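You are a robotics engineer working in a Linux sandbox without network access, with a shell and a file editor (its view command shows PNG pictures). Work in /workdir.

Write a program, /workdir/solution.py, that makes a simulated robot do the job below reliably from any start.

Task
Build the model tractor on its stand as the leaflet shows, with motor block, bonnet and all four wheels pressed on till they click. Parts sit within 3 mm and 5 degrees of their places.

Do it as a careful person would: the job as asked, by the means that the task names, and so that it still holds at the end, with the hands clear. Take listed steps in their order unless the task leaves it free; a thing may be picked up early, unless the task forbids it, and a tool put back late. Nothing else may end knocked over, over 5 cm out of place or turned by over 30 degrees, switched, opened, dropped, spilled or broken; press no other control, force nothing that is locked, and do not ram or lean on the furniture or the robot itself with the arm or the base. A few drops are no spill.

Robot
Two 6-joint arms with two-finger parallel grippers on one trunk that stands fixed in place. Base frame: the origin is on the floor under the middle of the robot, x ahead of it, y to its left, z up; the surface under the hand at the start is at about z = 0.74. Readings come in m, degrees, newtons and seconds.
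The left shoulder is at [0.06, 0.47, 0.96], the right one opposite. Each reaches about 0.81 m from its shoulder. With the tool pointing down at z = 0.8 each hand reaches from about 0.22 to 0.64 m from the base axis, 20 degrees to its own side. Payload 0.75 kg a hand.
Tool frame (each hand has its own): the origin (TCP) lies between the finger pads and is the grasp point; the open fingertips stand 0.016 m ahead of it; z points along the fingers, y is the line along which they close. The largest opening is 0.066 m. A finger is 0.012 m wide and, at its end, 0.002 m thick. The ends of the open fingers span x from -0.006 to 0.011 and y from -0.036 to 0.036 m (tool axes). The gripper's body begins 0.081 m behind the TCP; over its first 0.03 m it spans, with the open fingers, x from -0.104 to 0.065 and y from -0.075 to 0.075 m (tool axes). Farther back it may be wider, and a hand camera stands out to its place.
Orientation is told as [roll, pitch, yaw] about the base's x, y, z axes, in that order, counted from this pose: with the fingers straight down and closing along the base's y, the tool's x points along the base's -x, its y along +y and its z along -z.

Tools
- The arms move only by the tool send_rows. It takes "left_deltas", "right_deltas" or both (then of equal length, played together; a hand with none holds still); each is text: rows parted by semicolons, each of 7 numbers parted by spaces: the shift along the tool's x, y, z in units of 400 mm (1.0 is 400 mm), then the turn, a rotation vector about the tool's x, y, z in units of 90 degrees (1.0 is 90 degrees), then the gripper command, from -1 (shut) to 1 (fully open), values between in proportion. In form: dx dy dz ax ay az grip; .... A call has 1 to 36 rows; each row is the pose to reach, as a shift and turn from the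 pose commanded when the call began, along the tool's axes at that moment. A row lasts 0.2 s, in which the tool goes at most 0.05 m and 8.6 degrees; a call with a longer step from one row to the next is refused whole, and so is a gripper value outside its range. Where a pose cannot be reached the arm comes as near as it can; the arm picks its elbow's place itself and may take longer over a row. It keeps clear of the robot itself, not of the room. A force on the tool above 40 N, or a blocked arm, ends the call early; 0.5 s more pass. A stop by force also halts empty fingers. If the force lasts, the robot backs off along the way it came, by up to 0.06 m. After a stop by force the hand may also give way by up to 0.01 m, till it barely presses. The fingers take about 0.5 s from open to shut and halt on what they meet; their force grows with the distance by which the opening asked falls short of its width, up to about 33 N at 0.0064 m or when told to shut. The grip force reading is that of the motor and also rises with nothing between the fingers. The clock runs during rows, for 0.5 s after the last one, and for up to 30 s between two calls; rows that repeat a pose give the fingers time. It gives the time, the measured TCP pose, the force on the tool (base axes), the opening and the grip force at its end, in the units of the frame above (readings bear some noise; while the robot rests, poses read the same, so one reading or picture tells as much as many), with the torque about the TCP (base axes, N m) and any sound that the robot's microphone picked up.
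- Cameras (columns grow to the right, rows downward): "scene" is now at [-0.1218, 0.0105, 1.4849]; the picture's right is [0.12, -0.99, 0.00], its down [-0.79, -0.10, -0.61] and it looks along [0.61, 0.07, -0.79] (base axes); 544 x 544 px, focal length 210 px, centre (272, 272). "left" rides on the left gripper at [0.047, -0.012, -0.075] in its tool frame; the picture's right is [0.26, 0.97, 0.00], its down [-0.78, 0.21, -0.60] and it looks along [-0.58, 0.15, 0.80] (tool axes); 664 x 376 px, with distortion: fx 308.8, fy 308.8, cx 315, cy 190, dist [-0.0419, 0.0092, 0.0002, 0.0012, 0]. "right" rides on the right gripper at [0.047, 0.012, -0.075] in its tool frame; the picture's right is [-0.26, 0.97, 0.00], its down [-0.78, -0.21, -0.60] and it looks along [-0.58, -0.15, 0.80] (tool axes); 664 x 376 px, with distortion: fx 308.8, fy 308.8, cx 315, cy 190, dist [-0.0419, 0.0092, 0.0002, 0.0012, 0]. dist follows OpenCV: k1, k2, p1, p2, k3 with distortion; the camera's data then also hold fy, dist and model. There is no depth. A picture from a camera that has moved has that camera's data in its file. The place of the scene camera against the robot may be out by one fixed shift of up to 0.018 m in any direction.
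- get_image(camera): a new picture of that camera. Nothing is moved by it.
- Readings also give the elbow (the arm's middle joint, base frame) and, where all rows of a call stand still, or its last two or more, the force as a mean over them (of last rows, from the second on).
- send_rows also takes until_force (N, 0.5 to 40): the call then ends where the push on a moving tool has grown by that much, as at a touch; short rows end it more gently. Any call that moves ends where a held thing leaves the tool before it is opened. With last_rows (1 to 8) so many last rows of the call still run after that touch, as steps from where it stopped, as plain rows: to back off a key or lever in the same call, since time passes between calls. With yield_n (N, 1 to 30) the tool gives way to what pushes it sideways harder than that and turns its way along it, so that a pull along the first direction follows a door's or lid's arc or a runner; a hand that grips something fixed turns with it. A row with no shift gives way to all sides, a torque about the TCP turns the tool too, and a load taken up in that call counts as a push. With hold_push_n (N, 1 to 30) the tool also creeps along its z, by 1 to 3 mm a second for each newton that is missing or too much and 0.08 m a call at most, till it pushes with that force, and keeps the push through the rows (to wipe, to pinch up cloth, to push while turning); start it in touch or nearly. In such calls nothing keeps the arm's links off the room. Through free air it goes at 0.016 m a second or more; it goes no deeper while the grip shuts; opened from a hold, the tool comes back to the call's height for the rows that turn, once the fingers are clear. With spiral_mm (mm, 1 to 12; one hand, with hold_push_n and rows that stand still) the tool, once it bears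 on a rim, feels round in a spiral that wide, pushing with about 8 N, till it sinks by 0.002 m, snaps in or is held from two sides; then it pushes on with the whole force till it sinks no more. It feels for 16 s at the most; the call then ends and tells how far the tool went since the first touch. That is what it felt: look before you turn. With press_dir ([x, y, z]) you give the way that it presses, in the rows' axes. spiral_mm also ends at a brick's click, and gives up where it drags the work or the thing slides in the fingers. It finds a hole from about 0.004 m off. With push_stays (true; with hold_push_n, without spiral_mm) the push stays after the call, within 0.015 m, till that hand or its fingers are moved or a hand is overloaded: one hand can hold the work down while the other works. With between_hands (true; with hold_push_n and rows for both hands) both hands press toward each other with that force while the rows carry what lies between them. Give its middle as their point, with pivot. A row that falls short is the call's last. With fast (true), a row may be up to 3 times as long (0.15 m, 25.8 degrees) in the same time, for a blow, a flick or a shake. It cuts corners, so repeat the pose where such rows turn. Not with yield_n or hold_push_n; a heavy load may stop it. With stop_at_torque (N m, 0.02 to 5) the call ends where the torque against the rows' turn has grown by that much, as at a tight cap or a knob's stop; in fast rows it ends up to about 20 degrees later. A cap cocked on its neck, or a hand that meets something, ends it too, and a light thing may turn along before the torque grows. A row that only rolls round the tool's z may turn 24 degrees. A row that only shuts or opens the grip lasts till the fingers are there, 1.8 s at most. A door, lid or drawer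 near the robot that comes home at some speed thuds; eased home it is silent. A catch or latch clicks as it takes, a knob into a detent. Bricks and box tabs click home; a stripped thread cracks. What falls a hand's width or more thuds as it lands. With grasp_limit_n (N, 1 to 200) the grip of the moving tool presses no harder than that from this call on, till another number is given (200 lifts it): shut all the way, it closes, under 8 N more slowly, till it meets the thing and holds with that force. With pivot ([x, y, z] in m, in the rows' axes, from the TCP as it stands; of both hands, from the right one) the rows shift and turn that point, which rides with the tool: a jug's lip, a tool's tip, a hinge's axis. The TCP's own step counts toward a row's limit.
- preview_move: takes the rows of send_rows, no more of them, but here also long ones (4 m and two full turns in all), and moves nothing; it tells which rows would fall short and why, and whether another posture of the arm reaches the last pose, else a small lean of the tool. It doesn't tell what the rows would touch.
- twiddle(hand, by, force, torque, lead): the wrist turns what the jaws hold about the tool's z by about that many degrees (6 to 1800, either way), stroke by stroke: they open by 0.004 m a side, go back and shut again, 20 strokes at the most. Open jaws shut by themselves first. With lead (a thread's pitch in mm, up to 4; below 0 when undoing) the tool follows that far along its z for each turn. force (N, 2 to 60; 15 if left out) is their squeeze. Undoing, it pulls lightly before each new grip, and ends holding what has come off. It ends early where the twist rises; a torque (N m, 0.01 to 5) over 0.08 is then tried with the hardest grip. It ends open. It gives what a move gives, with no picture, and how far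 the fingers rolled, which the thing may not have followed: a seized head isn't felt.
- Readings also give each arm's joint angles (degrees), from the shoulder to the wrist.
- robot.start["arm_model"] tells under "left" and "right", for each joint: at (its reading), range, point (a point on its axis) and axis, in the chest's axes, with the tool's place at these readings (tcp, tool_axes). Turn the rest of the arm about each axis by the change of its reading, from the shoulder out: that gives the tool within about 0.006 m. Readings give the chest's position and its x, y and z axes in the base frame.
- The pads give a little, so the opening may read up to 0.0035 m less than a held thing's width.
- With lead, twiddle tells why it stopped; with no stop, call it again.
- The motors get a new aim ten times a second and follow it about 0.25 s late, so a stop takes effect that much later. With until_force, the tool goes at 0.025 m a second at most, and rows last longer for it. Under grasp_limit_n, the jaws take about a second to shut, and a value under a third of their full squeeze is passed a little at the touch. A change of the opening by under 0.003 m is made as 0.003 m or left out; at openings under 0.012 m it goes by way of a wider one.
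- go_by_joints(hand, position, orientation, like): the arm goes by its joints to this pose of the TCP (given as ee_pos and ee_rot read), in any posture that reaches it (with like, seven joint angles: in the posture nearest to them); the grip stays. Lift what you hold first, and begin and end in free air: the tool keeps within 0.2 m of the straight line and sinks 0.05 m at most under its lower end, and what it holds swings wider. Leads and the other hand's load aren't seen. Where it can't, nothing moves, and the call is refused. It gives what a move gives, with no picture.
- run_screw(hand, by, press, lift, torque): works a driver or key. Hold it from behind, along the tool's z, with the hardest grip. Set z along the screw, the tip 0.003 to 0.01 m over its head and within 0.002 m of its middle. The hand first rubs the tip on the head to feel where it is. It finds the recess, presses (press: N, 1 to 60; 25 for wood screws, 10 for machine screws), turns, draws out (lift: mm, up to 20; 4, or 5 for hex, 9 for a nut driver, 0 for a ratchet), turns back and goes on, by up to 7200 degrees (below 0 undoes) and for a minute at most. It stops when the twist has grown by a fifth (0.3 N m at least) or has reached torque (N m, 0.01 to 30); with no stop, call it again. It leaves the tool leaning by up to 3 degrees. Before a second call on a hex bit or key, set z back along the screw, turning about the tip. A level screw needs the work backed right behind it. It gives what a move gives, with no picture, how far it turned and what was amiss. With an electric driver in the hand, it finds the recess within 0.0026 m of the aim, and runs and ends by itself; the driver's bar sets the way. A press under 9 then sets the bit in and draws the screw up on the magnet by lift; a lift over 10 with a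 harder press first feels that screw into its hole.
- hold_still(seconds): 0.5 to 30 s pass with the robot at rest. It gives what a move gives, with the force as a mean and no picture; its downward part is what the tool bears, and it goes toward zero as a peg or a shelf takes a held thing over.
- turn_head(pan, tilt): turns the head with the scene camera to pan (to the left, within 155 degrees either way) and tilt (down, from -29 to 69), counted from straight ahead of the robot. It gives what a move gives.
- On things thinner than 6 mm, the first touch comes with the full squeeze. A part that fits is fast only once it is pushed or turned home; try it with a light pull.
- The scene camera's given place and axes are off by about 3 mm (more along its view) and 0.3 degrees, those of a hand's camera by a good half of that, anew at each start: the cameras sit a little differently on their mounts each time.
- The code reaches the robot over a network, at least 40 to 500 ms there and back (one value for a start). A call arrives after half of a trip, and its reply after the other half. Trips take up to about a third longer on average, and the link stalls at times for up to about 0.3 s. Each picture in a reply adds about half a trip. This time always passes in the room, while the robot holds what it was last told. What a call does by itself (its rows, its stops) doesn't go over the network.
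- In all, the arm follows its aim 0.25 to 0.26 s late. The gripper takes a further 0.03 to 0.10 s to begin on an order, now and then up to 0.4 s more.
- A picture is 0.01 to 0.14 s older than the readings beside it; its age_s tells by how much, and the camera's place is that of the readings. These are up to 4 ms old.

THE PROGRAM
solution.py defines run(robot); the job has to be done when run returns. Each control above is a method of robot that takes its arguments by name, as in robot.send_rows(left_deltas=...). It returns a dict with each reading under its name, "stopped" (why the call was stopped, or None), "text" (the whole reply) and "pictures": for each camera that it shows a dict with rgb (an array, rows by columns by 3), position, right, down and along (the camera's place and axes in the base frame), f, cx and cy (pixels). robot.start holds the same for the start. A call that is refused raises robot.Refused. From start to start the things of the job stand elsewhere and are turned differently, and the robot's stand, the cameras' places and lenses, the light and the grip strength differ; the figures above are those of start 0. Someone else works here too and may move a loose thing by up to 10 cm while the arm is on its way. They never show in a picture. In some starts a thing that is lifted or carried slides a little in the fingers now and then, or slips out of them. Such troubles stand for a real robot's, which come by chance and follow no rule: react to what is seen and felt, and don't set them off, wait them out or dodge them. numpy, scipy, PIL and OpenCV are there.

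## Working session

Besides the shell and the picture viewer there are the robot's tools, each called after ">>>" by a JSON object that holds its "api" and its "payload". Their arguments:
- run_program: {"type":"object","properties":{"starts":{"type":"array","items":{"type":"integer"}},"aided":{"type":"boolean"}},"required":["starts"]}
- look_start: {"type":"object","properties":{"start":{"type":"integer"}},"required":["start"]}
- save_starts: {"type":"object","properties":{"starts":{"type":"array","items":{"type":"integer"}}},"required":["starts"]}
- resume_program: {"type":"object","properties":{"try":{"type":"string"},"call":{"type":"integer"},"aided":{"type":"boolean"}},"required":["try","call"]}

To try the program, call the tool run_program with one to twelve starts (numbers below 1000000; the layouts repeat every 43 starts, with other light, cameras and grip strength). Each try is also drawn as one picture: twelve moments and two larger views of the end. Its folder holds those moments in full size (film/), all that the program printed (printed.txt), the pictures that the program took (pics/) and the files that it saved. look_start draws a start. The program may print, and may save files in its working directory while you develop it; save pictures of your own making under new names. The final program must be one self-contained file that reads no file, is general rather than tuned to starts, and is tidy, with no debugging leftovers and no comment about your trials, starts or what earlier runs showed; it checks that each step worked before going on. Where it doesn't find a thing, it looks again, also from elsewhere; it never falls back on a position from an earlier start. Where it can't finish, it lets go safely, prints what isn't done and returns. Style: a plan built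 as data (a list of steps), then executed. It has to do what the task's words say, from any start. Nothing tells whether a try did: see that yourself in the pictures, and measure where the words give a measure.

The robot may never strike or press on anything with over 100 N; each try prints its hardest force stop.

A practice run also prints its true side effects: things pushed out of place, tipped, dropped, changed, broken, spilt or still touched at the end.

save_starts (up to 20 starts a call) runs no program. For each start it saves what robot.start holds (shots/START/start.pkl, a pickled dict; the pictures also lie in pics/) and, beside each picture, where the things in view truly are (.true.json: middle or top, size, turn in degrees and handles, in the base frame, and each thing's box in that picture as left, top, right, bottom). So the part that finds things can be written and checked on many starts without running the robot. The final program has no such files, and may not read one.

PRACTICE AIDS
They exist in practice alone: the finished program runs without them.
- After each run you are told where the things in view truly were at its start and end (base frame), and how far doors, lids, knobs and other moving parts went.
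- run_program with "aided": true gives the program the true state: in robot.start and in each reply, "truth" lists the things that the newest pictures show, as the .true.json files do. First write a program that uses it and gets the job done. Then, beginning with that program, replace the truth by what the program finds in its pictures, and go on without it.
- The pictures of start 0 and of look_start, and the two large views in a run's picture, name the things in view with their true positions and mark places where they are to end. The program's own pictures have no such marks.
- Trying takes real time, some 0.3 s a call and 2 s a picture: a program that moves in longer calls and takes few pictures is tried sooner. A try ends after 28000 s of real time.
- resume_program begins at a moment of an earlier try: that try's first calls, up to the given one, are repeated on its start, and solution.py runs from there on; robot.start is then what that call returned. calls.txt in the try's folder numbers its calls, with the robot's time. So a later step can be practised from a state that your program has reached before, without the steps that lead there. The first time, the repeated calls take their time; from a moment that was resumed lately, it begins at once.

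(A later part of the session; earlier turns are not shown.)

```bash
cd /workdir; cat src/i_skills.py src/j_handle.py
```

```text
# ---------------------------------------------------------------- looking and moving

WIDE_SEARCH = (14, 10, 8, 5, 3, 2, 2)


class Trouble(Exception):
    """A step cannot be done as things stand."""


class Bench:
    """The robot at the table: what it knows of the things, and how it looks at them and moves among them."""

    def __init__(self, robot, kinds):
        self.rig = Rig(robot)
        self.belief, self.arms = self.rig.belief, self.rig.arms
        self.chassis = Thing(self.belief, CHASSIS)
        self.parts = [Thing(self.belief, kind) for kind in kinds]
        self.ground, self.floor, self.far = Ground(), np.full(CELLS.shape[:2], TABLE + 100), 640.0

    @property
    def things(self):
        """All that is known to stand somewhere; fitted parts count as part of the chassis."""
        return [thing for thing in (self.chassis, *self.parts) if thing.found and thing.place is None]

    def load(self, arm):
        return next((thing for thing in self.things if thing.parent is arm), None)

    def space(self, without, hand=None, far=0.0):
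        clouds = [apply(thing.pose, thing.model.shell) for thing in self.things if thing is not without]
        if hand:
            clouds.append(apply(hand.pose, hand_model(round(hand.gap)).shell[::3]))
        return Space(clouds, self.floor, max(far, self.far))

    def drive(self, arm, orders, pace):
        """Commands joint angles, and notices when the hand loses its load. True if the motion was stopped."""
        stopped, load = self.rig.command(arm, orders, pace), self.load(arm)
        if load and arm.gap < load.held_gap - 7:
            load.hand_to(None)
            load.found = False
            raise Trouble(f'the {load.kind.name} slipped out of the fingers')
        return stopped

    def move(self, arm, path, pace):
        return self.drive(arm, arm.orders_for([arm.angles(tool) for tool in path]), pace)

    def creep(self, arm, goal):
        """A short leg through free air. The next one counts from where the hand has truly come to rest."""
        if not self.move(arm, [goal], 6.0) and apart(arm.pose, goal)[0] < 6:
            arm.anchor()

    def travel(self, arm, goal):
        self.rig.resync(arm)
        load = self.load(arm)
        bodies = [(hand_model(round(max(arm.gap, arm.opening))), np.eye(4))] + ([(load.model, load.local)] if load else [])
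        path = self.space(load, self.rig.other(arm), max(arm.pose[0, 3], goal[0, 3]) + 40).route(arm, goal, bodies)
        if path is None:
            raise Trouble('there is no free way for the hand')
        arm.trim = np.zeros(6)
        if self.drive(arm, arm.orders_for(path), 30.0 if load else 42.0) or apart(arm.pose, goal)[0] > 16:
            arm.lose_aim(arm.lag)
            raise Trouble('the hand was held up on its way')
        arm.anchor()

    def park(self, arm):
        home = shift(300, arm.side * 360, 1020) @ pointing(-arm.side * 20)
        if apart(arm.pose, home)[0] > 40:
            self.travel(arm, home)

    def viewpoint(self, arm, point, distance, azimuth=0.0, lean=0.0, roll=0.0):
        """A free tool pose, as near as may be to the one asked for, that shows the point between the fingertips."""
        eye = arm.camera.local[:3, 3]
        sight = unit(np.array([0, 0, 15.0]) - eye)
        space = self.space(self.load(arm), self.rig.other(arm), point[0] + 20)
        options = itertools.product((0, 12, 24, 36, 48), (1, 0.75, 0.5, 0), (0, 30, 70, 120))
        for more_lean, share, farther in sorted(options, key=lambda o: o[0] + (1 - o[1]) * 35 + o[2] * 0.4):
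            turned = pointing(bearing(arm, point) + azimuth * share, lean + more_lean, roll * share)
            tool = shift(*point) @ turned @ shift(*-(eye + sight * (distance + farther)))
            if arm.spare(tool) > 4 and space.room(hand_model(WIDEST), tool) > 12:
                return tool
        raise Trouble('there is no place to look from')

    def look(self, arm, point, distance, **direction):
        viewpoint = self.viewpoint(arm, np.array(point, float), distance, **direction)
        if arm.opening < WIDEST:
            self.rig.grip(arm, WIDEST)
        self.travel(arm, viewpoint)
        return self.rig.picture(arm)

    def measure(self, arm, picture, thing, jumps=(), spans=(8, 5, 3, 2, 2), least=0.25, others=(), start=None):
        """Fits the thing to the picture and, if enough of its edges are found, takes that in.
        jumps: other poses that it may have gone to unnoticed; one is believed if it fits clearly better."""
        expected, covariance, _ = self.belief.relation(arm.camera, thing)
        view = inverse(arm.camera.pose)
        others = [(other.model, view @ other.pose) for other in others]
        fit = fit_edges(picture, thing.model, expected, covariance, spans, start, others)
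        if len(jumps):
            loose = thing.own(spread(4, 8), thing.level)
            rivals = [fit_edges(picture, thing.model, view @ jump, covariance + loose, spans, None, others) for jump in jumps]
            rival = max(rivals, key=lambda rival: rival.support * min(rival.edges, 0.8 * fit.edges + 10))
            if rival.support > max(1.12 * fit.support + 0.02, least):
                thing.loosen(spread(4, 8), thing.level)
                fit = fit_edges(picture, thing.model, expected, covariance + loose, (3, 2), rival.in_camera, others)
        if fit.support < least:
            return False
        self.belief.absorb(arm.camera, thing, fit)
        picture.pose = arm.camera.pose
        return True

    def check_fingers(self, arm, picture):
        """Learns from the fingers' outline how the camera sits on the hand."""
        picture.blocked[:] = np.inf
        expected, covariance, _ = self.belief.relation(arm.camera, arm)
        fit = fit_edges(picture, finger_model(round(arm.gap, 1)), expected, covariance, (14, 10, 6, 3, 2))
        fit.information = fit.information * 0.3
        self.belief.absorb(arm.camera, arm, fit)
        self.rig.develop(arm, picture)

    def level_chassis(self, where, mm, degrees):
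        """Starts afresh from the knowledge that the stand is flat on the table, near this pose."""
        where = shift(*where[:2, 3], TABLE) @ turn(Z, heading(where))
        self.chassis.restart(None, where, spread((mm, mm, 0.4), (0.05, 0.05, degrees)), where)

    def seek_chassis(self, arm, picture):
        """Finds the chassis on its blue plate in a picture, however it is turned."""
        chassis, grid = self.chassis, picture.grid(4)
        blue = likeness(picture.tones(cv2.blur(picture.rgb, (5, 5))[grid[..., 1], grid[..., 0]]), COLOUR_NAMES.index('blue'))
        points = picture.ground(grid[(blue > 0.3) & picture.shows(grid)].tolist() + [[0, 0]])
        points = points[(points[:, 0] > 220) & (points[:, 0] < 680) & (abs(points[:, 1]) < 200)]
        if len(points) < 60:
            return False
        centre = chassis.pose[:3, 3] if chassis.found else np.median(points, axis=0)
        yaws = heading(chassis.pose) + np.arange(-32, 33, 8) if chassis.found else range(0, 360, 8)
        view = inverse(picture.pose)
        window = Window(picture, apply(view, centre + Z * 44), 190, 4.0)
        guesses = sorted((window.match(chassis.model, view @ shift(*centre) @ turn(Z, yaw)) for yaw in yaws),
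                         key=lambda guess: -guess[0])
        fits = [fit_edges(picture, chassis.model, guess, spread(12, 5), (14, 12, *WIDE_SEARCH[1:])) for _, guess in guesses[:5]]
        best = max(fits, key=lambda fit: fit.support)
        if not chassis.found:
            self.level_chassis(picture.pose @ best.in_camera, 40, 10)
        seen = best.edges > 200 and self.measure(arm, picture, chassis, (), (4, 3, 2, 2), 0.3, start=best.in_camera)
        chassis.found |= seen
        return seen

    def calibrate(self, arm):
        """Finds the chassis and, by seeing it from several sides, the arm's own errors."""
        self.park(self.rig.other(arm))
        for point in ((450, 0), (380, 0), (520, 0), (450, 60), (450, -60)):
            picture = self.look(arm, self.chassis.middle if self.chassis.found else (*point, 770), 290, azimuth=arm.side * 20)
            self.check_fingers(arm, picture)
            if self.seek_chassis(arm, picture):
                break
        else:
            raise Trouble('the chassis is not to be seen')
        for azimuth, lean, roll in ((0, 0, 0), (0, 10, 50), (0, 10, -50), (arm.side * 40, 25, 0), (0, 20, -arm.side * 100)):
            picture = self.look(arm, self.chassis.middle, 200, azimuth=azimuth, lean=lean, roll=roll)
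            if not self.measure(arm, picture, self.chassis, spans=WIDE_SEARCH, least=0.35):
                self.seek_chassis(arm, picture)

    def refind_chassis(self, arms):
        """Measures the chassis anew after it may have been shifted."""
        self.level_chassis(self.chassis.pose, 40, 10)
        for arm in arms:
            self.park(self.rig.other(arm))
            views = ({}, {'lean': 15, 'roll': 50}, {'lean': 15, 'roll': -50})
            if not any(self.seek_chassis(arm, self.look(arm, self.chassis.middle, 220, **view)) for view in views):
                raise Trouble('the chassis is not to be seen')

    def survey(self):
        """Looks over both sides of the table, maps it, and finds the parts that are still to be fitted."""
        pictures = []
        for arm in self.arms[::-1]:
            self.park(self.rig.other(arm))
            for x, y in ((370, 90), (470, 170), (610, 160), (600, 340), (460, 370), (310, 400), (300, 230)):
                pictures.append(self.look(arm, (x, arm.side * y, BOARD), 270).without(self.things))
                self.ground.add(pictures[-1])
        self.floor, self.far = self.ground.heights(), self.ground.front + 385
        for part in sorted(self.parts, key=lambda part: EASIEST_FIRST.index(part.kind)):
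            if not part.found and self.spot(part, pictures):
                for picture in pictures:
                    picture.block(part.model, part.pose)

    def spot(self, part, pictures, near=None):
        """Seeks a part anywhere in these pictures."""
        sightings = []
        for point in candidates(pictures, part.kind, self.ground.front, 9):
            search = Search(pictures, part.kind, point)
            if search.pictures and (near is None or np.linalg.norm((point - near)[:2]) < 160):
                sightings = ranked(sightings + [search.refined(search.guesses(2))])
                if sightings[0].support > 0.36:
                    break
        part.found = bool(sightings) and sightings[0].support > 0.2
        if part.found:
            part.restart(None, sightings[0].pose, spread(4, 6), sightings[0].pose)
        return part.found

    def nearer_arm(self, point):
        return min(self.arms, key=lambda arm: np.linalg.norm(arm.shoulder - point))

    def close_search(self, arm, part, views):
        others = [thing for thing in self.things if thing is not part]
        pictures = [self.look(arm, part.middle, 135 + part.model.reach, **view).without(others) for view in views]
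        search = Search(pictures, part.kind, part.middle)
        return search if len(search.pictures) == len(views) else None, pictures[-1]

    def inspect(self, part):
        """Makes sure from close pictures how a part lies. False if it is not where it was last seen."""
        arm = self.nearer_arm(part.middle)
        self.park(self.rig.other(arm))
        azimuths, leans = np.array([40.0, -25.0]) * arm.side * (-1) ** part.failures, (18, 3)
        if part.kind in WHEELS:
            along = np.degrees(np.arctan2(part.pose[1, 2], part.pose[0, 2])) - bearing(arm, part.middle)
            azimuths, leans = np.clip(wrap(along + np.array([0, 180])), -70, 70), (15, 15)
        search, picture = self.close_search(arm, part, [{'azimuth': a, 'lean': b} for a, b in zip(azimuths, leans)])
        ways = search.right_way_round(search.refined([Sighting(0, part.pose), *search.guesses(5)])) if search else []
        if not ways or ways[0].support < 0.22:
            return False
        ways = [way for way in ways if way.score > 0.85 * ways[0].score]
        if len(ways) > 1:
            search, picture = self.close_search(arm, part, [{'lean': 5, 'roll': side * 125} for side in SIDES])
            if search:
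                again = [search.polished(way.pose) for way in ways]
                ways = ranked(replace(new, score=old.score + new.score) for old, new in zip(ways, again))
        best = ways[0].pose
        if len(ways) > 1 and part.failures % 2 and part.kind.alike(best, part.pose, 30):
            best = ways[1].pose
        part.restart(arm.camera, inverse(arm.camera.pose) @ best, spread(1.2, 1.5), best @ shift(*part.model.middle))
        part.hand_to(None)
        self.measure(arm, picture, part, spans=(3, 2, 2), least=0.2)
        self.settle(part)
        return True

    def settle(self, thing):
        """Takes in that a thing's lowest point touches the table or a board."""
        foot = min(thing.model.extremes, key=lambda point: apply(thing.pose, point)[2])
        at, up = apply(thing.pose, foot), thing.pose[2, :3]
        levels = {min(BOARD, self.floor[cell_of(at + step * 9)]) for step in (X, -X, Y, -Y)}
        miss = min((level - at[2] for level in levels), key=abs)
        if abs(miss) < 6:
            self.belief.constrain(None, thing, [np.r_[up, np.cross(foot, up)]], [miss], [0.8])

    def locate(self, part):
        """Finds a part where it was, else round about, else anywhere on the table."""
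        if part.found and self.inspect(part):
            return
        point, part.found = np.r_[part.middle[:2], BOARD], False
        if np.linalg.norm(point[:2]) > 100:
            arm = self.nearer_arm(point)
            self.park(self.rig.other(arm))
            pictures = [self.look(arm, point + step, 280).without(self.things) for step in circle(65, 4)]
            if self.spot(part, pictures, point) and self.inspect(part):
                return
        part.found = False
        self.survey()
        if not (part.found and self.inspect(part)):
            part.found = False
            raise Trouble(f'the {part.kind.name} is not to be seen')


# ---------------------------------------------------------------- handling the parts


class Handler(Bench):
    """Picks parts up, sets them down, and turns them over on the table where it must."""

    def pick(self, part, hold):
        arm, grasp = hold.arm, inverse(part.pose) @ hold.tool
        self.park(self.rig.other(arm))
        space = self.space(part, far=part.middle[0] + 30)
        arm.opening = max((min(WIDEST, hold.width + more) for more in (20, 14, 8)),
                          key=lambda gap: min(4, space.room(hand_model(gap), hold.tool)))
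        self.travel(arm, hold.tool @ shift(z=-32))
        part.loosen(spread((1, 1, 0.2), (0.3, 0.3, 1)), part.level)
        if not self.measure(arm, self.rig.picture(arm), part, least=0.2):
            raise Trouble(f'the {part.kind.name} is no longer where it was')
        goal = part.pose @ grasp
        for back in (23, 15):
            self.creep(arm, goal @ shift(z=-back))
        self.move(arm, [goal], 5.0)
        if apart(arm.pose, goal)[0] > 5:
            self.move(arm, [goal @ shift(z=-30)], 10.0)
            raise Trouble(f'the fingers did not get round the {part.kind.name}')
        self.rig.grip(arm, 0)
        if not -6 < arm.gap - hold.width < 4:
            self.let_go(arm, part)
            raise Trouble(f'the fingers did not close on the {part.kind.name} as they should')
        self.take_over(arm, part, grasp)

    def take_over(self, arm, part, grasp):
        """The fingers have centred the part and squared it with their pads."""
        part.source, part.held_gap = part.pose, arm.gap
        part.hand_to(arm)
        part.loosen(spread((0.6, 4, 0.6), (5, 2, 5)), arm.pose @ shift(*FINGERTIP))
        contact = grasp @ shift(*FINGERTIP)
        misses = -untwist(shift(*-FINGERTIP) @ part.local @ contact)
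        self.belief.constrain(arm, part, adjoint(inverse(contact))[[1, 3, 5]], misses[[1, 3, 5]], (0.5, 0.04, 0.025))

    def watch_load(self, arm, picture):
        """Sees how the part sits in the fingers now, even if it has slid."""
        part, tips = self.load(arm), arm.pose @ shift(*FINGERTIP)
        part.loosen(spread((0.4, 0.1, 0.4), (0.3, 1.5, 0.3)), tips)
        slides = [tips @ shift(x, 0, z) @ turn(Y, degrees) @ inverse(tips) @ part.pose
                  for x, z, degrees in ((0, 0, 0), (4, 0, 0), (-4, 0, 0), (0, 5, 0), (0, 0, 14), (0, 0, -14))]
        return self.measure(arm, picture, part, slides, least=0.18)

    def let_go(self, arm, part):
        """Opens as far as there is room, and draws the fingers back."""
        if part.parent is arm:
            part.hand_to(None)
        space, tool = self.space(part, far=part.middle[0] + 30), arm.pose
        self.rig.grip(arm, max((min(WIDEST, round(arm.gap) + more) for more in (16, 11, 7, 5)),
                               key=lambda gap: min(1.5, space.room(hand_model(gap), tool))))
        self.move(arm, [tool @ shift(z=-32)], 8.0)

    def put(self, part, where):
        """Sets a held part down at this pose."""
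        arm = part.parent
        self.park(self.rig.other(arm))
        self.travel(arm, moved(where @ inverse(part.local), Z * 25))
        self.watch_load(arm, self.rig.picture(arm))
        goal = where @ inverse(part.local)
        for height in (15, 7):
            self.creep(arm, moved(goal, Z * height))
        self.move(arm, [moved(goal, -Z * 2.5)], 3.0)
        self.let_go(arm, part)
        part.loosen(spread(1.5, 3), part.level)

    def stops_for(self, part):
        """Poses on plain ground, well away from everything, in which the part would rest safely."""
        clear = np.ones(CELLS.shape[:2], np.uint8)
        clear[cell_of(self.space(part).points)] = 0
        level, clear = self.ground.level_room(), cv2.distanceTransform(clear, cv2.DIST_L2, 5) * CELL
        worth = np.minimum(level - 0.8 * part.model.reach, 15) + np.minimum(clear - part.model.reach, 45)
        worth[(level < 0.8 * part.model.reach + 4) | (clear < part.model.reach + 12) | (abs(CELLS[..., 1]) > 400)
              | (abs(CELLS[..., 0] - self.ground.front - 200) > 145)] = 0
        for _ in range(12):
            cell = np.unravel_index(worth.argmax(), worth.shape)
            if worth[cell] <= 0:
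                break
            for lying, tipping in part.kind.rests:
                for turned in part.kind.unlike([turn(Z, yaw) @ lying for yaw in range(0, 360, 20)] if tipping > 8.5 else [], 7):
                    yield part.kind.standing(turned, *CELLS[cell], self.floor[cell]), 250 / tipping + (60 - worth[cell]) / 3
            worth[np.linalg.norm(CELLS - CELLS[cell], axis=2) < 80] = 0

    def planner(self, part, goal):
        return Planner(self.arms, part.kind, goal, lambda: self.stops_for(part), self.space(part, far=part.middle[0] + 30))

    def set_aside(self, part, planner):
        """Puts a held part where it can best be taken again; a wheel goes back into its cradle."""
        stop = NO_HOLD if part.kind in WHEELS and part.failures else planner.stop(part.parent, part.grasp)
        self.put(part, stop.where if stop.arm else part.source)

    def fetch(self, part, place):
        """Gets the part into a hand so that it can be put on its place, and gives that hold."""
        for _ in range(4):
            on_pegs = part.parent is self.chassis
            if on_pegs:
                part.hand_to(None)
            else:
                self.locate(part)
            planner = self.planner(part, self.chassis.pose @ place)
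            hold = planner.pick(part.pose)
            if hold.arm is None:
                raise Trouble(f'there is no way to take the {part.kind.name}')
            self.pick(part, hold)
            self.move(hold.arm, [moved(hold.arm.pose, 30 * (part.pose[:3, 2] if on_pegs else Z))], 8.0)
            self.watch_load(hold.arm, self.rig.picture(hold.arm))
            last = planner.to_goal(hold.arm, part.grasp)
            if last.arm:
                return last
            self.set_aside(part, planner)
        raise Trouble(f'the {part.kind.name} could not be brought into a usable grip')
```

```bash
cd /workdir; cat src/k_build.py src/l_plan.py
```

```text
# ---------------------------------------------------------------- building


class Fitting:
    """A held part at its place on the tractor. Heights count from that place, out along the pegs."""

    def __init__(self, bench, part, place):
        self.bench, self.rig, self.part, self.place = bench, bench.rig, part, place
        self.arm, self.helper = part.parent, bench.rig.other(part.parent)
        self.tip, self.clicks_before = part.kind.travel, bench.rig.clicks

    @property
    def where(self):
        return self.bench.chassis.pose @ self.place

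    @property
    def way(self):
        return self.where[:3, 2]

    @property
    def offset(self):
        return inverse(self.where) @ self.part.pose

    @property
    def height(self):
        return self.offset[2, 3]

    @property
    def clicked(self):
        return self.rig.clicks > self.clicks_before

    def tool_at(self, height, aside=0.0):
        return self.where @ shift(*Z * height + aside) @ inverse(self.part.local)

    def watch(self):
        """Measures the part and the chassis from the hand that holds it. True if the chassis was seen."""
        picture = self.rig.picture(self.arm)
        self.bench.watch_load(self.arm, picture)
        return self.bench.watch_chassis(self.arm, picture, self.part)

    def witness(self):
        """Measures both from the other hand; it looks at a wheel's inner face."""
        bench, point = self.bench, self.where[:3, 3] + self.way * 15
        azimuth = wrap(heading(swing(X, self.way)) - bearing(self.helper, point)) if self.part.kind in WHEELS else 0.0
        with suppress(Trouble):
            picture = bench.look(self.helper, point, 190, azimuth=azimuth, lean=27)
            self.part.loosen(spread(0.7, 0.7), self.part.level)
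            return (bench.watch_chassis(self.helper, picture, self.part)
                    and bench.measure(self.helper, picture, self.part, others=[bench.chassis]))

    def push(self, newtons, radius=0.0, centred=False):
        """Pushes along the pegs, circling meanwhile round the present spot or round the place."""
        arm, point = self.arm, self.part.local[:3, 3]
        middle = arm.angles(self.tool_at(self.height)) if centred else arm.joints
        order = arm.orders_for([middle])[-1] + arm.sag(-self.way * newtons, point)
        steps = circle(radius * np.linspace(0.3, 1.7, 17).clip(0, 1), 17, 2) @ self.where[:3, :3].T if radius else []
        laps = [order + arm.sway(step, point, self.way) + arm.sag(0.2 * step, point) for step in steps]
        self.bench.drive(arm, [order, *laps, order], 5.0)

    def engage(self):
        """Lowers the part from just over the pegs and feels for them. True if it has gone on."""
        for clearance in (9, 4):
            self.bench.creep(self.arm, self.tool_at(self.tip + clearance))
        spiral = zip(self.tip + np.linspace(2, -3, 12), circle(1.2, 12, 1.5))
        self.bench.move(self.arm, [self.tool_at(*turn) for turn in spiral] + [self.tool_at(self.tip - 5)], 3.0)
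        for radius in (2.0, 3.5, 5.0):
            if self.height > self.tip - 3.2:
                self.push(3, radius, centred=True)
        return self.height <= self.tip - 3.2

    def slide_on(self):
        """True if the part has gone all the way down, or as far as its catch."""
        self.bench.move(self.arm, [self.tool_at(-1.0)], 2.5)
        for newtons, radius in ((4, 1.0), (7, 2.5)):
            if not self.clicked and (newtons < 5 or self.height > 2.5):
                self.push(newtons, radius)
        self.relax()
        self.watch()
        return self.clicked or self.height < (4.5 if self.part.kind.clicks else 2.5)

    def relax(self):
        self.bench.move(self.arm, [self.arm.pose], 4.0)

    def brace_pose(self):
        """Where the other hand's shut fingertips can hold the stand's plate down, across from a wheel."""
        chassis, (x, y) = self.bench.chassis, self.place[:2, 3]
        tools, costs = [], []
        for along in (0, 25, -25, 50, -50, 75, -75):
            spot = apply(chassis.pose, (np.clip(x + along, -92, 92), -np.sign(y) * 52, 8))
            for turned in itertools.product(range(0, 360, 30), (0, 15, 30, 45), range(0, 360, 45)):
                tools.append(shift(*spot) @ pointing(*turned) @ shift(*-FINGERTIP))
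                costs.append(0.3 * abs(along) + max(0, self.bench.ground.front + 10 - spot[0]))
        costs, space = costs + strain(self.helper, np.array(tools), 0.01), self.bench.space(None, self.arm)
        for index in np.argsort(costs)[:np.isfinite(costs).sum()]:
            if space.room(hand_model(0), moved(tools[index], Z * 10)) > 7:
                return tools[index]

    @contextmanager
    def stand_held(self):
        """A wheel is pressed on from the side, so meanwhile the other hand keeps the stand from sliding."""
        bench, helper = self.bench, self.helper
        tool = self.brace_pose() if self.part.kind in WHEELS and not self.clicked else None
        if tool is None:
            yield
            return
        self.rig.grip(helper, 0)
        bench.travel(helper, moved(tool, Z * 14) @ shift(z=-14))
        bench.creep(helper, moved(tool, Z * 10))
        bench.move(helper, [moved(tool, -Z * 2)], 4.0)
        bench.drive(helper, [helper.orders_for([helper.joints])[-1] + helper.sag(self.way * 4 - Z * 18, FINGERTIP)], 6.0)
        try:
            yield
        finally:
            bench.move(helper, [helper.pose, moved(tool, Z * 14) @ shift(z=-14)], 8.0)

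    def press_home(self):
        """Pushes harder and harder till the part clicks."""
        with self.stand_held():
            start = self.height
            for newtons in (9, 12, 15, 18, 21, 24, 27):
                if not self.clicked and self.height > start - 6:
                    self.push(newtons)
            self.relax()
        return self.clicked

    def carry_out(self):
        bench, name = self.bench, self.part.kind.name
        bench.park(self.helper)
        bench.travel(self.arm, self.tool_at(self.tip + 16))
        for attempt in range(3):
            seen = self.watch()
            if attempt or not seen or self.part.kind is REAR_WHEEL:
                seen = self.witness() or seen
            if not seen:
                raise Trouble('the chassis is not where it was')
            if self.engage() and self.slide_on() and (not self.part.kind.clicks or self.press_home()):
                return
            bench.move(self.arm, [moved(self.arm.pose, self.way * (self.tip + 14 - self.height))], 5.0)
            self.rig.resync(self.arm)
            self.arm.anchor()
        raise Trouble(f'the {name} does not go on')


class Builder(Handler):
    """The steps of the job."""

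    def take_stock(self):
        for arm in self.arms:
            self.calibrate(arm)
        self.survey()

    def stand_goal(self):
        """Where the stand should be: near the robot, clear of the boards, with its nose in a hand's reach."""
        stand, nearest = self.chassis, max(350.0, self.ground.front + 72)
        obstacles = np.vstack([CELLS[self.ground.boards], self.space(stand).points[:, :2]])

        def clearance(where):
            beyond = abs(apply(inverse(where), np.c_[obstacles, np.zeros(len(obstacles))])[:, :2]) - (105, 62)
            return beyond.max(1).min(initial=20)

        def cost(step):
            where = moved(stand.pose, step)
            nose = where @ shift(88, 0, 80) @ pointing(180, 12)
            reach = max(arm.spare(nose @ turn(Z, roll)) for arm in self.arms for roll in (0, 180))
            room = min(clearance(moved(stand.pose, step * share)) for share in (0.25, 0.5, 0.75, 1))
            return (max(0, 25 - reach) + 0.4 * max(0, where[0, 3] - nearest) + 0.1 * abs(where[1, 3]) + 0.1 * abs(step[1])
                    + 2 * max(0, min(10, clearance(stand.pose)) - room) + 12 * step.any())

        back = min(0, nearest - stand.pose[0, 3])
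        return moved(stand.pose, min([np.zeros(3)] + [np.array([back, aside, 0]) for aside in range(-60, 61, 10)], key=cost))

    def draw_stand(self):
        """Slides the stand over the table to where the hands can work on all of the tractor."""
        stand, goal = self.chassis, self.stand_goal()
        step = (goal - stand.pose)[:3, 3]
        if not step.any():
            return
        planner = self.planner(stand, goal)
        hold = planner.cheapest_pick(stand.pose, planner.finish)
        if hold.arm is None:
            raise Trouble('there is no way to take hold of the stand')
        arm, newtons = hold.arm, 6.0
        self.pick(stand, hold)
        for _ in range(20):
            left = (goal - stand.pose)[:3, 3] @ unit(step)
            if left < 7:
                break
            aim = moved(goal @ inverse(stand.local), -unit(step) * max(0, left - 25))
            self.drive(arm, [arm.orders_for([arm.angles(aim)])[-1] + arm.sag(unit(step) * newtons + Z * 4, FINGERTIP)], 8.0)
            newtons = np.clip(newtons + 0.25 * (aim - arm.pose)[:3, 3] @ unit(step), 0, 18)
        self.move(arm, [arm.pose], 5.0)
        self.let_go(arm, stand)
        self.refind_chassis(self.arms)
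        if apart(stand.pose, goal)[0] > 30:
            raise Trouble('the stand did not follow the hand')

    def watch_chassis(self, arm, picture, part):
        self.chassis.loosen(spread((0.2, 0.2, 0), (0, 0, 0.1)), self.chassis.pose)
        return self.measure(arm, picture.without([part]), self.chassis, spans=(10, 6, 4, 3, 2, 2))

    def mount(self, part, place):
        """Notes that a part is on its place, or with None that it is not."""
        part.place = place
        fitted = [solid.at(part.place) for part in self.parts if part.place is not None for solid in part.model.solids]
        self.chassis.model = Model(CHASSIS.model.solids + fitted)

    def pictures_of(self, point, arm):
        """Pictures of a point on the tractor, one after the other, at first from where this hand is."""
        if arm:
            yield arm, self.rig.picture(arm)
        nearer = self.nearer_arm(point)
        for arm, roll in ((nearer, 0), (self.rig.other(nearer), 0), (nearer, 90 * nearer.side)):
            self.park(self.rig.other(arm))
            yield arm, self.look(arm, point, 165, lean=12, roll=roll)

    def sits(self, part, place, arm=None):
        """Whether pictures show a part on its place. If not, the part is left with the pose that they show."""
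        shifts = [shift(z=4), shift(z=8)] + [turn(Z, 180)] * (part.kind.turns == 1)
        astray = 0
        for arm, picture in self.pictures_of(apply(self.chassis.pose @ place, part.model.middle), arm):
            where = self.chassis.pose @ place
            part.restart(self.chassis, place, spread((0.5, 0.5, 1.5), 1.5), where)
            if self.watch_chassis(arm, picture, part) and self.measure(
                    arm, picture, part, [where @ step for step in shifts], least=0.2, others=[self.chassis]):
                offset = inverse(place) @ part.local
                if np.linalg.norm(offset[:3, 3]) < 2.5 and angle(offset[:3, 2], Z) < 5 and part.kind.alike(offset, np.eye(4), 30):
                    return True
                astray += 1
                if astray == 2:
                    return False
        part.hand_to(None)
        return False

    def fit(self, kind, place):
        """Takes the nearest loose part of this kind and puts it on its place."""
        part = min((part for part in self.parts if part.kind is kind and part.place is None),
                   key=lambda part: np.linalg.norm(part.middle - apply(self.chassis.pose, place[:3, 3])))
        try:
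            hold = self.fetch(part, place)
            place = inverse(self.chassis.pose) @ hold.where
            Fitting(self, part, place).carry_out()
            self.let_go(hold.arm, part)
            if not kind.clicks and not self.sits(part, place, hold.arm):
                raise Trouble(f'the {kind.name} does not sit on its place')
        except Trouble:
            part.failures += 1
            with suppress(Trouble):
                if part.parent in self.arms and part.found:
                    self.set_aside(part, self.planner(part, self.chassis.pose @ place))
            raise
        self.mount(part, place)
        if kind in WHEELS:
            self.refind_chassis([hold.arm])

    def check_all(self):
        """Looks once more at each part that is not held by a catch, and puts it back if it has come off."""
        for part in self.parts:
            place = part.place
            if not part.kind.clicks:
                self.mount(part, None)
                if self.sits(part, place):
                    self.mount(part, place)
                else:
                    self.fit(part.kind, place)

    def recover(self):
        """Frees the hands after trouble, and makes sure of the chassis."""
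        for arm in self.arms:
            part = self.load(arm)
            if part is self.chassis:
                self.let_go(arm, part)
            elif part:
                self.put(part, part.source)
        if self.chassis.found:
            self.refind_chassis([self.nearer_arm(self.chassis.middle)])

    def carry_out(self, step):
        """True if the step was done, in however many attempts."""
        for _ in range(ATTEMPTS):
            try:
                step.action(self, *step.details)
                return True
            except Trouble as trouble:
                print(f'{step.name}: {trouble}')
                with suppress(Trouble):
                    self.recover()
        return False

    def withdraw(self):
        for arm in self.arms:
            with suppress(Trouble):
                self.park(arm)


# ---------------------------------------------------------------- the plan

ATTEMPTS = 5


@dataclass
class Step:
    name: str
    action: callable
    details: tuple = ()


def fit(kind, place, side=''):
    """The step that puts one part on its place, which is given in the tractor's axes."""
    return Step(f'fit the {side}{kind.name}', Builder.fit, (kind, place))


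ON_DASH, ON_BONNET = shift(-20.0, 0, 80.2), shift(31.5, 0, 96.0)

PLAN = [
    Step('find the chassis and the parts', Builder.take_stock),
    Step('draw the stand within reach', Builder.draw_stand),
    fit(MOTOR, shift(23.0, 0, 66.0)),
    fit(GRILLE, shift(64.3, 0, 66.0)),
    fit(DASH, ON_DASH),
    fit(BONNET, ON_BONNET),
    fit(REAR_WHEEL, shift(-61.0, 38.0, 66.0) @ turn(X, -90), 'left '),
    fit(REAR_WHEEL, shift(-61.0, -38.0, 66.0) @ turn(X, 90), 'right '),
    fit(FRONT_WHEEL, shift(58.3, 36.0, 48.0) @ turn(X, -90), 'left '),
    fit(FRONT_WHEEL, shift(58.3, -36.0, 48.0) @ turn(X, 90), 'right '),
    fit(BALLAST, shift(87.7, 0, 56.0)),
    fit(SEAT, shift(-60.6, 0, 80.2)),
    fit(MUDGUARD, shift(-61.0, 27.3, 80.2), 'left '),
    fit(MUDGUARD, shift(-61.0, -27.3, 80.2) @ turn(Z, 180), 'right '),
    fit(ROLL_BAR, shift(-86.3, 0, 80.2)),
    fit(STEERING_WHEEL, ON_DASH @ COLUMN),
    fit(AIR_CLEANER, ON_BONNET @ shift(-16.3, -4.6, 14)),
    fit(EXHAUST, ON_BONNET @ shift(18.7, 4.6, 14)),
    Step('check the whole tractor', Builder.check_all),
]


def run(robot):
    builder = Builder(robot, [step.details[0] for step in PLAN if step.action is Builder.fit])
    undone = list(itertools.dropwhile(builder.carry_out, PLAN))
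    builder.withdraw()
    print('Not done: ' + ', '.join(step.name for step in undone) if undone else 'The tractor is built.')
```

```bash
cd /workdir; cat dev/hooks.py dev/hooks2.py dev/x5.py dev/build.py dev/lg.sh dev/ov.py dev/ck.py; ls runs
```

```text
# ================================================================ dev hooks
import builtins, pickle, time, os, sys, traceback, copy, glob
np.set_printoptions(precision=2, suppress=True, linewidth=170)
LOG = dict(calls=[], pics=[], fits=[], marks=[], base=0)
_out = open('dev.txt', 'w', buffering=1)
def ncall(): return LOG['base'] + len(LOG['calls'])
def say(*a):
    builtins.print('%4.0f #%d' % (LOG.get('t', 0), ncall()), *[np.round(x, 2) if isinstance(x, float) else x for x in a], file=_out)
class Proxy:
    def __init__(s, r): s.r = r; s.start = r.start; s.Refused = r.Refused; s.truth = {}; s.all_truth = []
    def __getattr__(s, name):
        def call(**kw):
            rep = getattr(s.r, name)(**kw)
            LOG['calls'].append((name, kw, {k: v for k, v in rep.items() if k != 'pictures'}))
            LOG['t'] = rep.get('time_s', LOG.get('t', 0))
            if name != 'get_image': LOG['last'] = LOG['calls'][-1][2]
            if rep.get('truth') is not None: s.truth = rep['truth']; s.all_truth += list(s.truth)
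            extra = [l for l in rep['text'].split('\n') if l.strip() and not l.startswith(('left_', 'right_', 'left joints', 'right joints', 'chest', 'time_s', 'head pan', 'stops so far'))]
            if extra and name != 'get_image': say('   >>', ' | '.join(extra)[:400])
            if name == 'get_image': LOG['pics'].append(dict(pic={k: v for k, v in rep['pictures'][kw['camera']].items() if k != 'rgb'}, cam=kw['camera'], truth=rep.get('truth'), call=ncall(), fits=[]))
            return rep
        return call
_develop = Rig.develop
def develop(self, arm, picture):
    _develop(self, arm, picture)
    if LOG['pics']: LOG['pics'][-1].update(pose=picture.pose, white=picture.white, gap=arm.gap, mount=arm.camera.local, read=arm.read, tool=arm.pose, other=(self.other(arm).pose, self.other(arm).gap))
    picture.number = len(LOG['pics']) - 1
    return picture
Rig.develop = develop
_absorb = Belief.absorb
def absorb(self, viewer, frame, fit):
    exp, cov, _ = self.relation(viewer, frame); name = frame.kind.name if hasattr(frame, 'kind') else 'fingers'
    c = shift(*frame.model.middle) if hasattr(frame, 'model') else np.eye(4)
    d = untwist(inverse(exp @ c) @ fit.in_camera @ c)
    _absorb(self, viewer, frame, fit)
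    if not fit.edges: return
    LOG['pics'][-1]['fits'].append((name, fit.in_camera, fit.support)); LOG['pics'][-1]['pose2'] = viewer.pose
    say('  saw', viewer.parent.name[0], name, fit.support, fit.edges, d[:3].round(1), np.degrees(d[3:]).round(1))
Belief.absorb = absorb
class Pk(pickle.Pickler):
    def persistent_id(s, o):
        if isinstance(o, Proxy): return 'robot'
        if isinstance(o, type) and globals().get(o.__name__) is o and o.__module__ == Rig.__module__: return o.__name__
        if isinstance(o, Kind): return next(k for k, v in globals().items() if v is o)
def checkpoint(state, tag):
    Pk(open(f'ck_{ncall()}.pkl', 'wb')).dump(state); say('CHECKPOINT', tag, ncall())
def restore(robot, run, call):
    class U(pickle.Unpickler):
        def persistent_load(s, k): return robot if k == 'robot' else globals()[k]
    LOG['base'] = call
    return U(open(glob.glob(f'/workdir/runs/{run}*/ck_{call}.pkl')[0], 'rb')).load()
def guarded(fn):
    def run(robot):
        t = time.time(); c = time.process_time()
        try: fn(Proxy(robot))
        except Exception: say(traceback.format_exc()); builtins.print('EXC', traceback.format_exc()[-80:])
        finally:
            pickle.dump(LOG, open('log.pkl', 'wb')); say('real', time.time() - t, 'cpu', time.process_time() - c)
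    return run
NAMES={'grey motor block':MOTOR,'radiator grille':GRILLE,'dash and fuel tank':DASH,'teal bonnet':BONNET,'rear tractor wheel':REAR_WHEEL,'front tractor wheel':FRONT_WHEEL,'front ballast':BALLAST,'brown tractor seat':SEAT,'mudguard':MUDGUARD,'roll bar':ROLL_BAR,'steering wheel':STEERING_WHEEL,'air cleaner':AIR_CLEANER,'exhaust stack':EXHAUST,'tractor chassis on its stand':CHASSIS}
def brief(x):
    if isinstance(x,Thing): return f'{x.kind.name}@{x.middle.round()} tilt{angle(x.pose[:3,2],Z):.0f} yaw{heading(x.pose):.0f}'
    if isinstance(x,Arm): return x.name
    if isinstance(x,Hold): return f'Hold({x.cost:.0f} {x.arm.name} w{x.width} tcp{x.tool[:3,3].round()} z{x.tool[:3,2].round(2)} x{x.tool[:3,0].round(1)} inpart z{(inverse(x.where)@x.tool)[:3,2].round(1)} y{(inverse(x.where)@x.tool)[:3,1].round(1)} p{(inverse(x.where)@x.tool)[:3,3].round()})' if x.arm else 'NOHOLD'
    if isinstance(x,(bool,np.bool_,float,int,str)): return str(x)
    if isinstance(x,tuple): return ','.join(map(brief,x))
    return ''
def truth_near(robot,thing):
    ts=[t for t in robot.truth if NAMES.get(t['name']) is thing.kind]
    if not ts: return ''
    t=min(ts,key=lambda t:np.linalg.norm(np.array(t['centre'])*1000-thing.middle))
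    return f"TRUE{(np.array(t['centre'])*1000-thing.middle).round()} tilt{t.get('tilt')} yaw{wrap(t.get('yaw',0)-90):.0f}"
def traced(cls,name):
    f=getattr(cls,name)
    def g(self,*a,**k):
        t=time.process_time()
        r=f(self,*a,**k)
        say('<',name,brief(r),*[brief(x)+(' '+truth_near(self.rig.robot,x) if name in('inspect','sits') else '') for x in a if isinstance(x,Thing)],'cpu%.1f'%(time.process_time()-t)); return r
    setattr(cls,name,g)
for n in('pick','put','inspect','survey','spot','sits','refind_chassis'): traced(Builder,n)
for n in('pick','stop'): traced(Planner,n)
def offs(f):
    o=f.offset; return f'{o[:3,3].round(1)} r{np.degrees(log_rot(o)).round(1)}'
def traced_f(name):
    f=getattr(Fitting,name)
    def g(self,*a,**k):
        r=f(self,*a,**k); rep=LOG['last']
        say('   f.'+name,*a,brief(r),offs(self),'F',np.round(rep[self.arm.name+'_ft_force']),'CLICK' if self.clicked else ''); return r
    setattr(Fitting,name,g)
for n in('watch','witness','push','engage','slide_on','press_home'): traced_f(n)
_bp=Fitting.brace_pose
def brace_pose(self):
    t=_bp(self); say('   brace',None if t is None else (apply(inverse(self.bench.chassis.pose)@t,FINGERTIP).round(),t[:3,2].round(2))); return t
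Fitting.brace_pose=brace_pose
_fco=Fitting.carry_out
def fco(self):
    say('  FITTING',self.part.kind.name,self.arm.name,'z',self.tool_at(0)[:3,2].round(2),'x',self.tool_at(0)[:3,0].round(1)); return _fco(self)
Fitting.carry_out=fco
_creep=Bench.creep
def creep(self,arm,goal):
    _creep(self,arm,goal); say('     creep',(apply(arm.pose,FINGERTIP)-apply(goal,FINGERTIP)).round(1),'%.1f'%apart(arm.pose,goal)[1])
Bench.creep=creep
_measure=Bench.measure
def measure(self,arm,picture,thing,*a,**k):
    before=inverse(arm.camera.pose)@thing.pose
    r=_measure(self,arm,picture,thing,*a,**k)
    LOG['pics'][picture.number].setdefault('tried',[]).append((thing.kind.name,before,inverse(arm.camera.pose)@thing.pose,r,[(p.kind.name,p.place) for p in self.parts if p.place is not None] if thing is self.chassis else []))
    if not r: say('  NOT SEEN',arm.name,thing.kind.name)
    return r
Bench.measure=measure
_rwr=Search.right_way_round
def rwr(self,s):
    ways=_rwr(self,s); say('   ways',*['%.0f/%.2f'%(w.score,w.support) for w in ways[:4]]); return ways
Search.right_way_round=rwr
_grip=Rig.grip
def grip(self,arm,o): _grip(self,arm,o); say('     grip',o,'gap',arm.gap,LOG['last'][arm.name+'_finger_force'])
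Rig.grip=grip
_sg=Builder.stand_goal
def sg(self): g=_sg(self); say('stand',self.chassis.pose[:3,3],heading(self.chassis.pose),'->',g[:3,3],'front',self.ground.front); return g
Builder.stand_goal=sg
def print(*a): say('TROUBLE' if ':' in a[0] else '',*a)
def quick_spot(self,part,pictures,near=None):
    taken=[p.middle for p in self.parts if p.found]
    pts=[np.array(t['centre'])*1000 for t in self.rig.robot.all_truth[::-1] if NAMES.get(t['name']) is part.kind]
    pts=[p for p in pts if all(np.linalg.norm(p-q)>25 for q in taken)]
    if not pts or near is not None: return _spot(self,part,pictures,near)
    search=Search(pictures,part.kind,pts[0])
    if not search.pictures: return False
    best=search.refined(search.guesses(2)); part.found=True
    part.restart(None,best.pose,spread(4,6),best.pose); return True
_spot=Builder.spot
def dev_run(robot,b=None,first=0,last=99):
    b=b or Builder(robot,[s.details[0] for s in PLAN if s.action is Builder.fit]); bad=[]
    for i,step in list(enumerate(PLAN))[first:last]:
        say('=====',i,step.name)
        if step.action is Builder.check_all and bad: break
        if not b.carry_out(step):
            bad.append(step.name); say('FAILED',step.name)
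            if i<2: break
        checkpoint(b,str(i))
    b.withdraw(); say('END',bad)
Builder.spot=quick_spot
ATTEMPTS=3
run=guarded(dev_run)
import sys; sys.path.insert(0,'/workdir/dev')
from lib import *
s=src()
if len(sys.argv)>1:
    s+=open(D+'dev/hooks.py').read()+'\n'+''.join(open(D+'dev/'+f).read()+'\n' for f in sys.argv[1:])
open(D+'solution.py','w').write(s); compile(s,'solution.py','exec'); print('built',s.count('\n'),'lines')
#!/bin/bash
# lg.sh RUN a b [grep -v pattern]: log lines for calls a..b
awk -v a=$2 -v b=$3 '{n=substr($2,2)+0; if ($2 ~ /^#/ && n>=a && n<=b) print}' /workdir/runs/$1/dev.txt | grep -vE "${4:- saw |creep|grip|CHECKP}" | sed -E 's/^ *[0-9]+ //; s/  +/ /g; s/\[ /[/g; s/ \]/]/g; s/([0-9])\.([] ])/\1\2/g; s/ cpu[0-9.]+//' | cut -c1-${5:-210}
# ov.py RUN 'calls' cols width [raw]
import sys; sys.path.insert(0,'/workdir/dev')
from lib import *
exec(src()); np.set_printoptions(precision=1,suppress=True,linewidth=170)
KINDS={k.name:k for k in [CHASSIS,*EASIEST_FIRST]}
def rundir(run): return glob.glob(D+f'runs/{run}')[0]
def pics(run):
    L=loadlog(run)['pics']; fs=sorted((f for f in glob.glob(rundir(run)+'/pics/*.png') if not os.path.basename(f).startswith('000') and 'scene' not in f),key=lambda f:int(os.path.basename(f).split('_')[0]))
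    for p,f in zip(L,fs[-len(L):]): p['file']=f
    return L
def mk(p):
    f=p['file']
    P=Picture(dict(p['pic'],rgb=cv2.imread(f)[...,::-1].copy())); P.pose=p.get('pose2',p['pose']); P.white=p['white']; P.block(finger_model(round(p['gap'],1)),P.pose@inverse(p['mount'])); P.truth=p["truth"]; P.restore_red(); return P
def model_of(name,fitted):
    m=KINDS[name].model
    return Model(m.solids+[s.at(pl) for n,pl in fitted for s in KINDS[n].model.solids]) if fitted else m
def overlay(P,items,k=2):
    im=cv2.resize((255*(P.rgb[...,::-1]/255)**.7).astype(np.uint8),None,fx=k,fy=k,interpolation=cv2.INTER_CUBIC)
    for model,inc,col in items:
        e=visible_edges(P,model,inc,spacing=3.5)
        for q in P.project(apply(inc,e.points)): cv2.circle(im,tuple(np.rint(((q+.5)*k-.5)*8).astype(int).tolist()),8,col,-1,cv2.LINE_AA,3)
    return im
if __name__=='__main__':
    run=sys.argv[1]; L={p['call']:p for p in pics(run)}; ims=[]
    for c in eval(sys.argv[2]):
        if c not in L: continue
        p=L[c]; P=mk(p)
        items=[] if len(sys.argv)>5 else [(model_of(n,f),after,((0,255,0) if n=='chassis' else (255,0,255)) if r else (0,0,255)) for n,before,after,r,f in p.get('tried',[])]
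        ims.append(lab(overlay(P,items)[::-1,::-1].copy(),f"{c} {p['cam']}"))
    sheet(ims,int(sys.argv[3]),int(sys.argv[4]))
import sys; sys.path.insert(0,'/workdir/dev')
from lib import *
exec(src()); np.set_printoptions(precision=1,suppress=True,linewidth=170)
def restore(run,call):
    class U(pickle.Unpickler):
        def persistent_load(s, k): return None if k == 'robot' else globals()[k]
    return U(open(glob.glob(f'/workdir/runs/{run}/ck_{call}.pkl')[0], 'rb')).load()
def cks(run): return sorted(int(f.split('ck_')[1][:-4]) for f in glob.glob(f'/workdir/runs/{run}/ck_*.pkl'))
def groundpic(b):
    g=b.ground; s=g.seen+.01; im=np.dstack([g.bare/s*255,(g.bare+.7*g.wood)/s*255,(g.bare+g.wood)/s*255]).clip(0,255).astype(np.uint8); im[g.seen==0]=(80,0,0)
    bd=g.boards.astype(np.uint8); im[(bd-cv2.erode(bd,None))>0]=(0,0,255)
    lr=g.level_room(); im2=cv2.cvtColor((lr*4).clip(0,255).astype(np.uint8),cv2.COLOR_GRAY2BGR); im2[g.most(g.plain,.6)==0]=(0,0,120)
    for t in b.things: im2[cell_of(apply(t.pose,t.model.shell))]=(0,255,0)
    return [np.ascontiguousarray(i[::-1,::-1]) for i in(im,im2)]
if __name__=='__main__':
    ims=[]
    for run in sys.argv[1:]:
        b=restore(run,cks(run)[0]); ims+=groundpic(b); print(run,b.ground.front)
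    sheet(ims,2,720)
002_start1
005_start0
006_start25
006_start6
007_start25
007_start6
008_start25
009_start20
009_start3
009_start35
009_start39
009_start5
009_start8
010_start2
010_start4
011_start2
011_start3
011_start4
012_start2
012_start3
013_start2
013_start3
013_start4
013_start9
```

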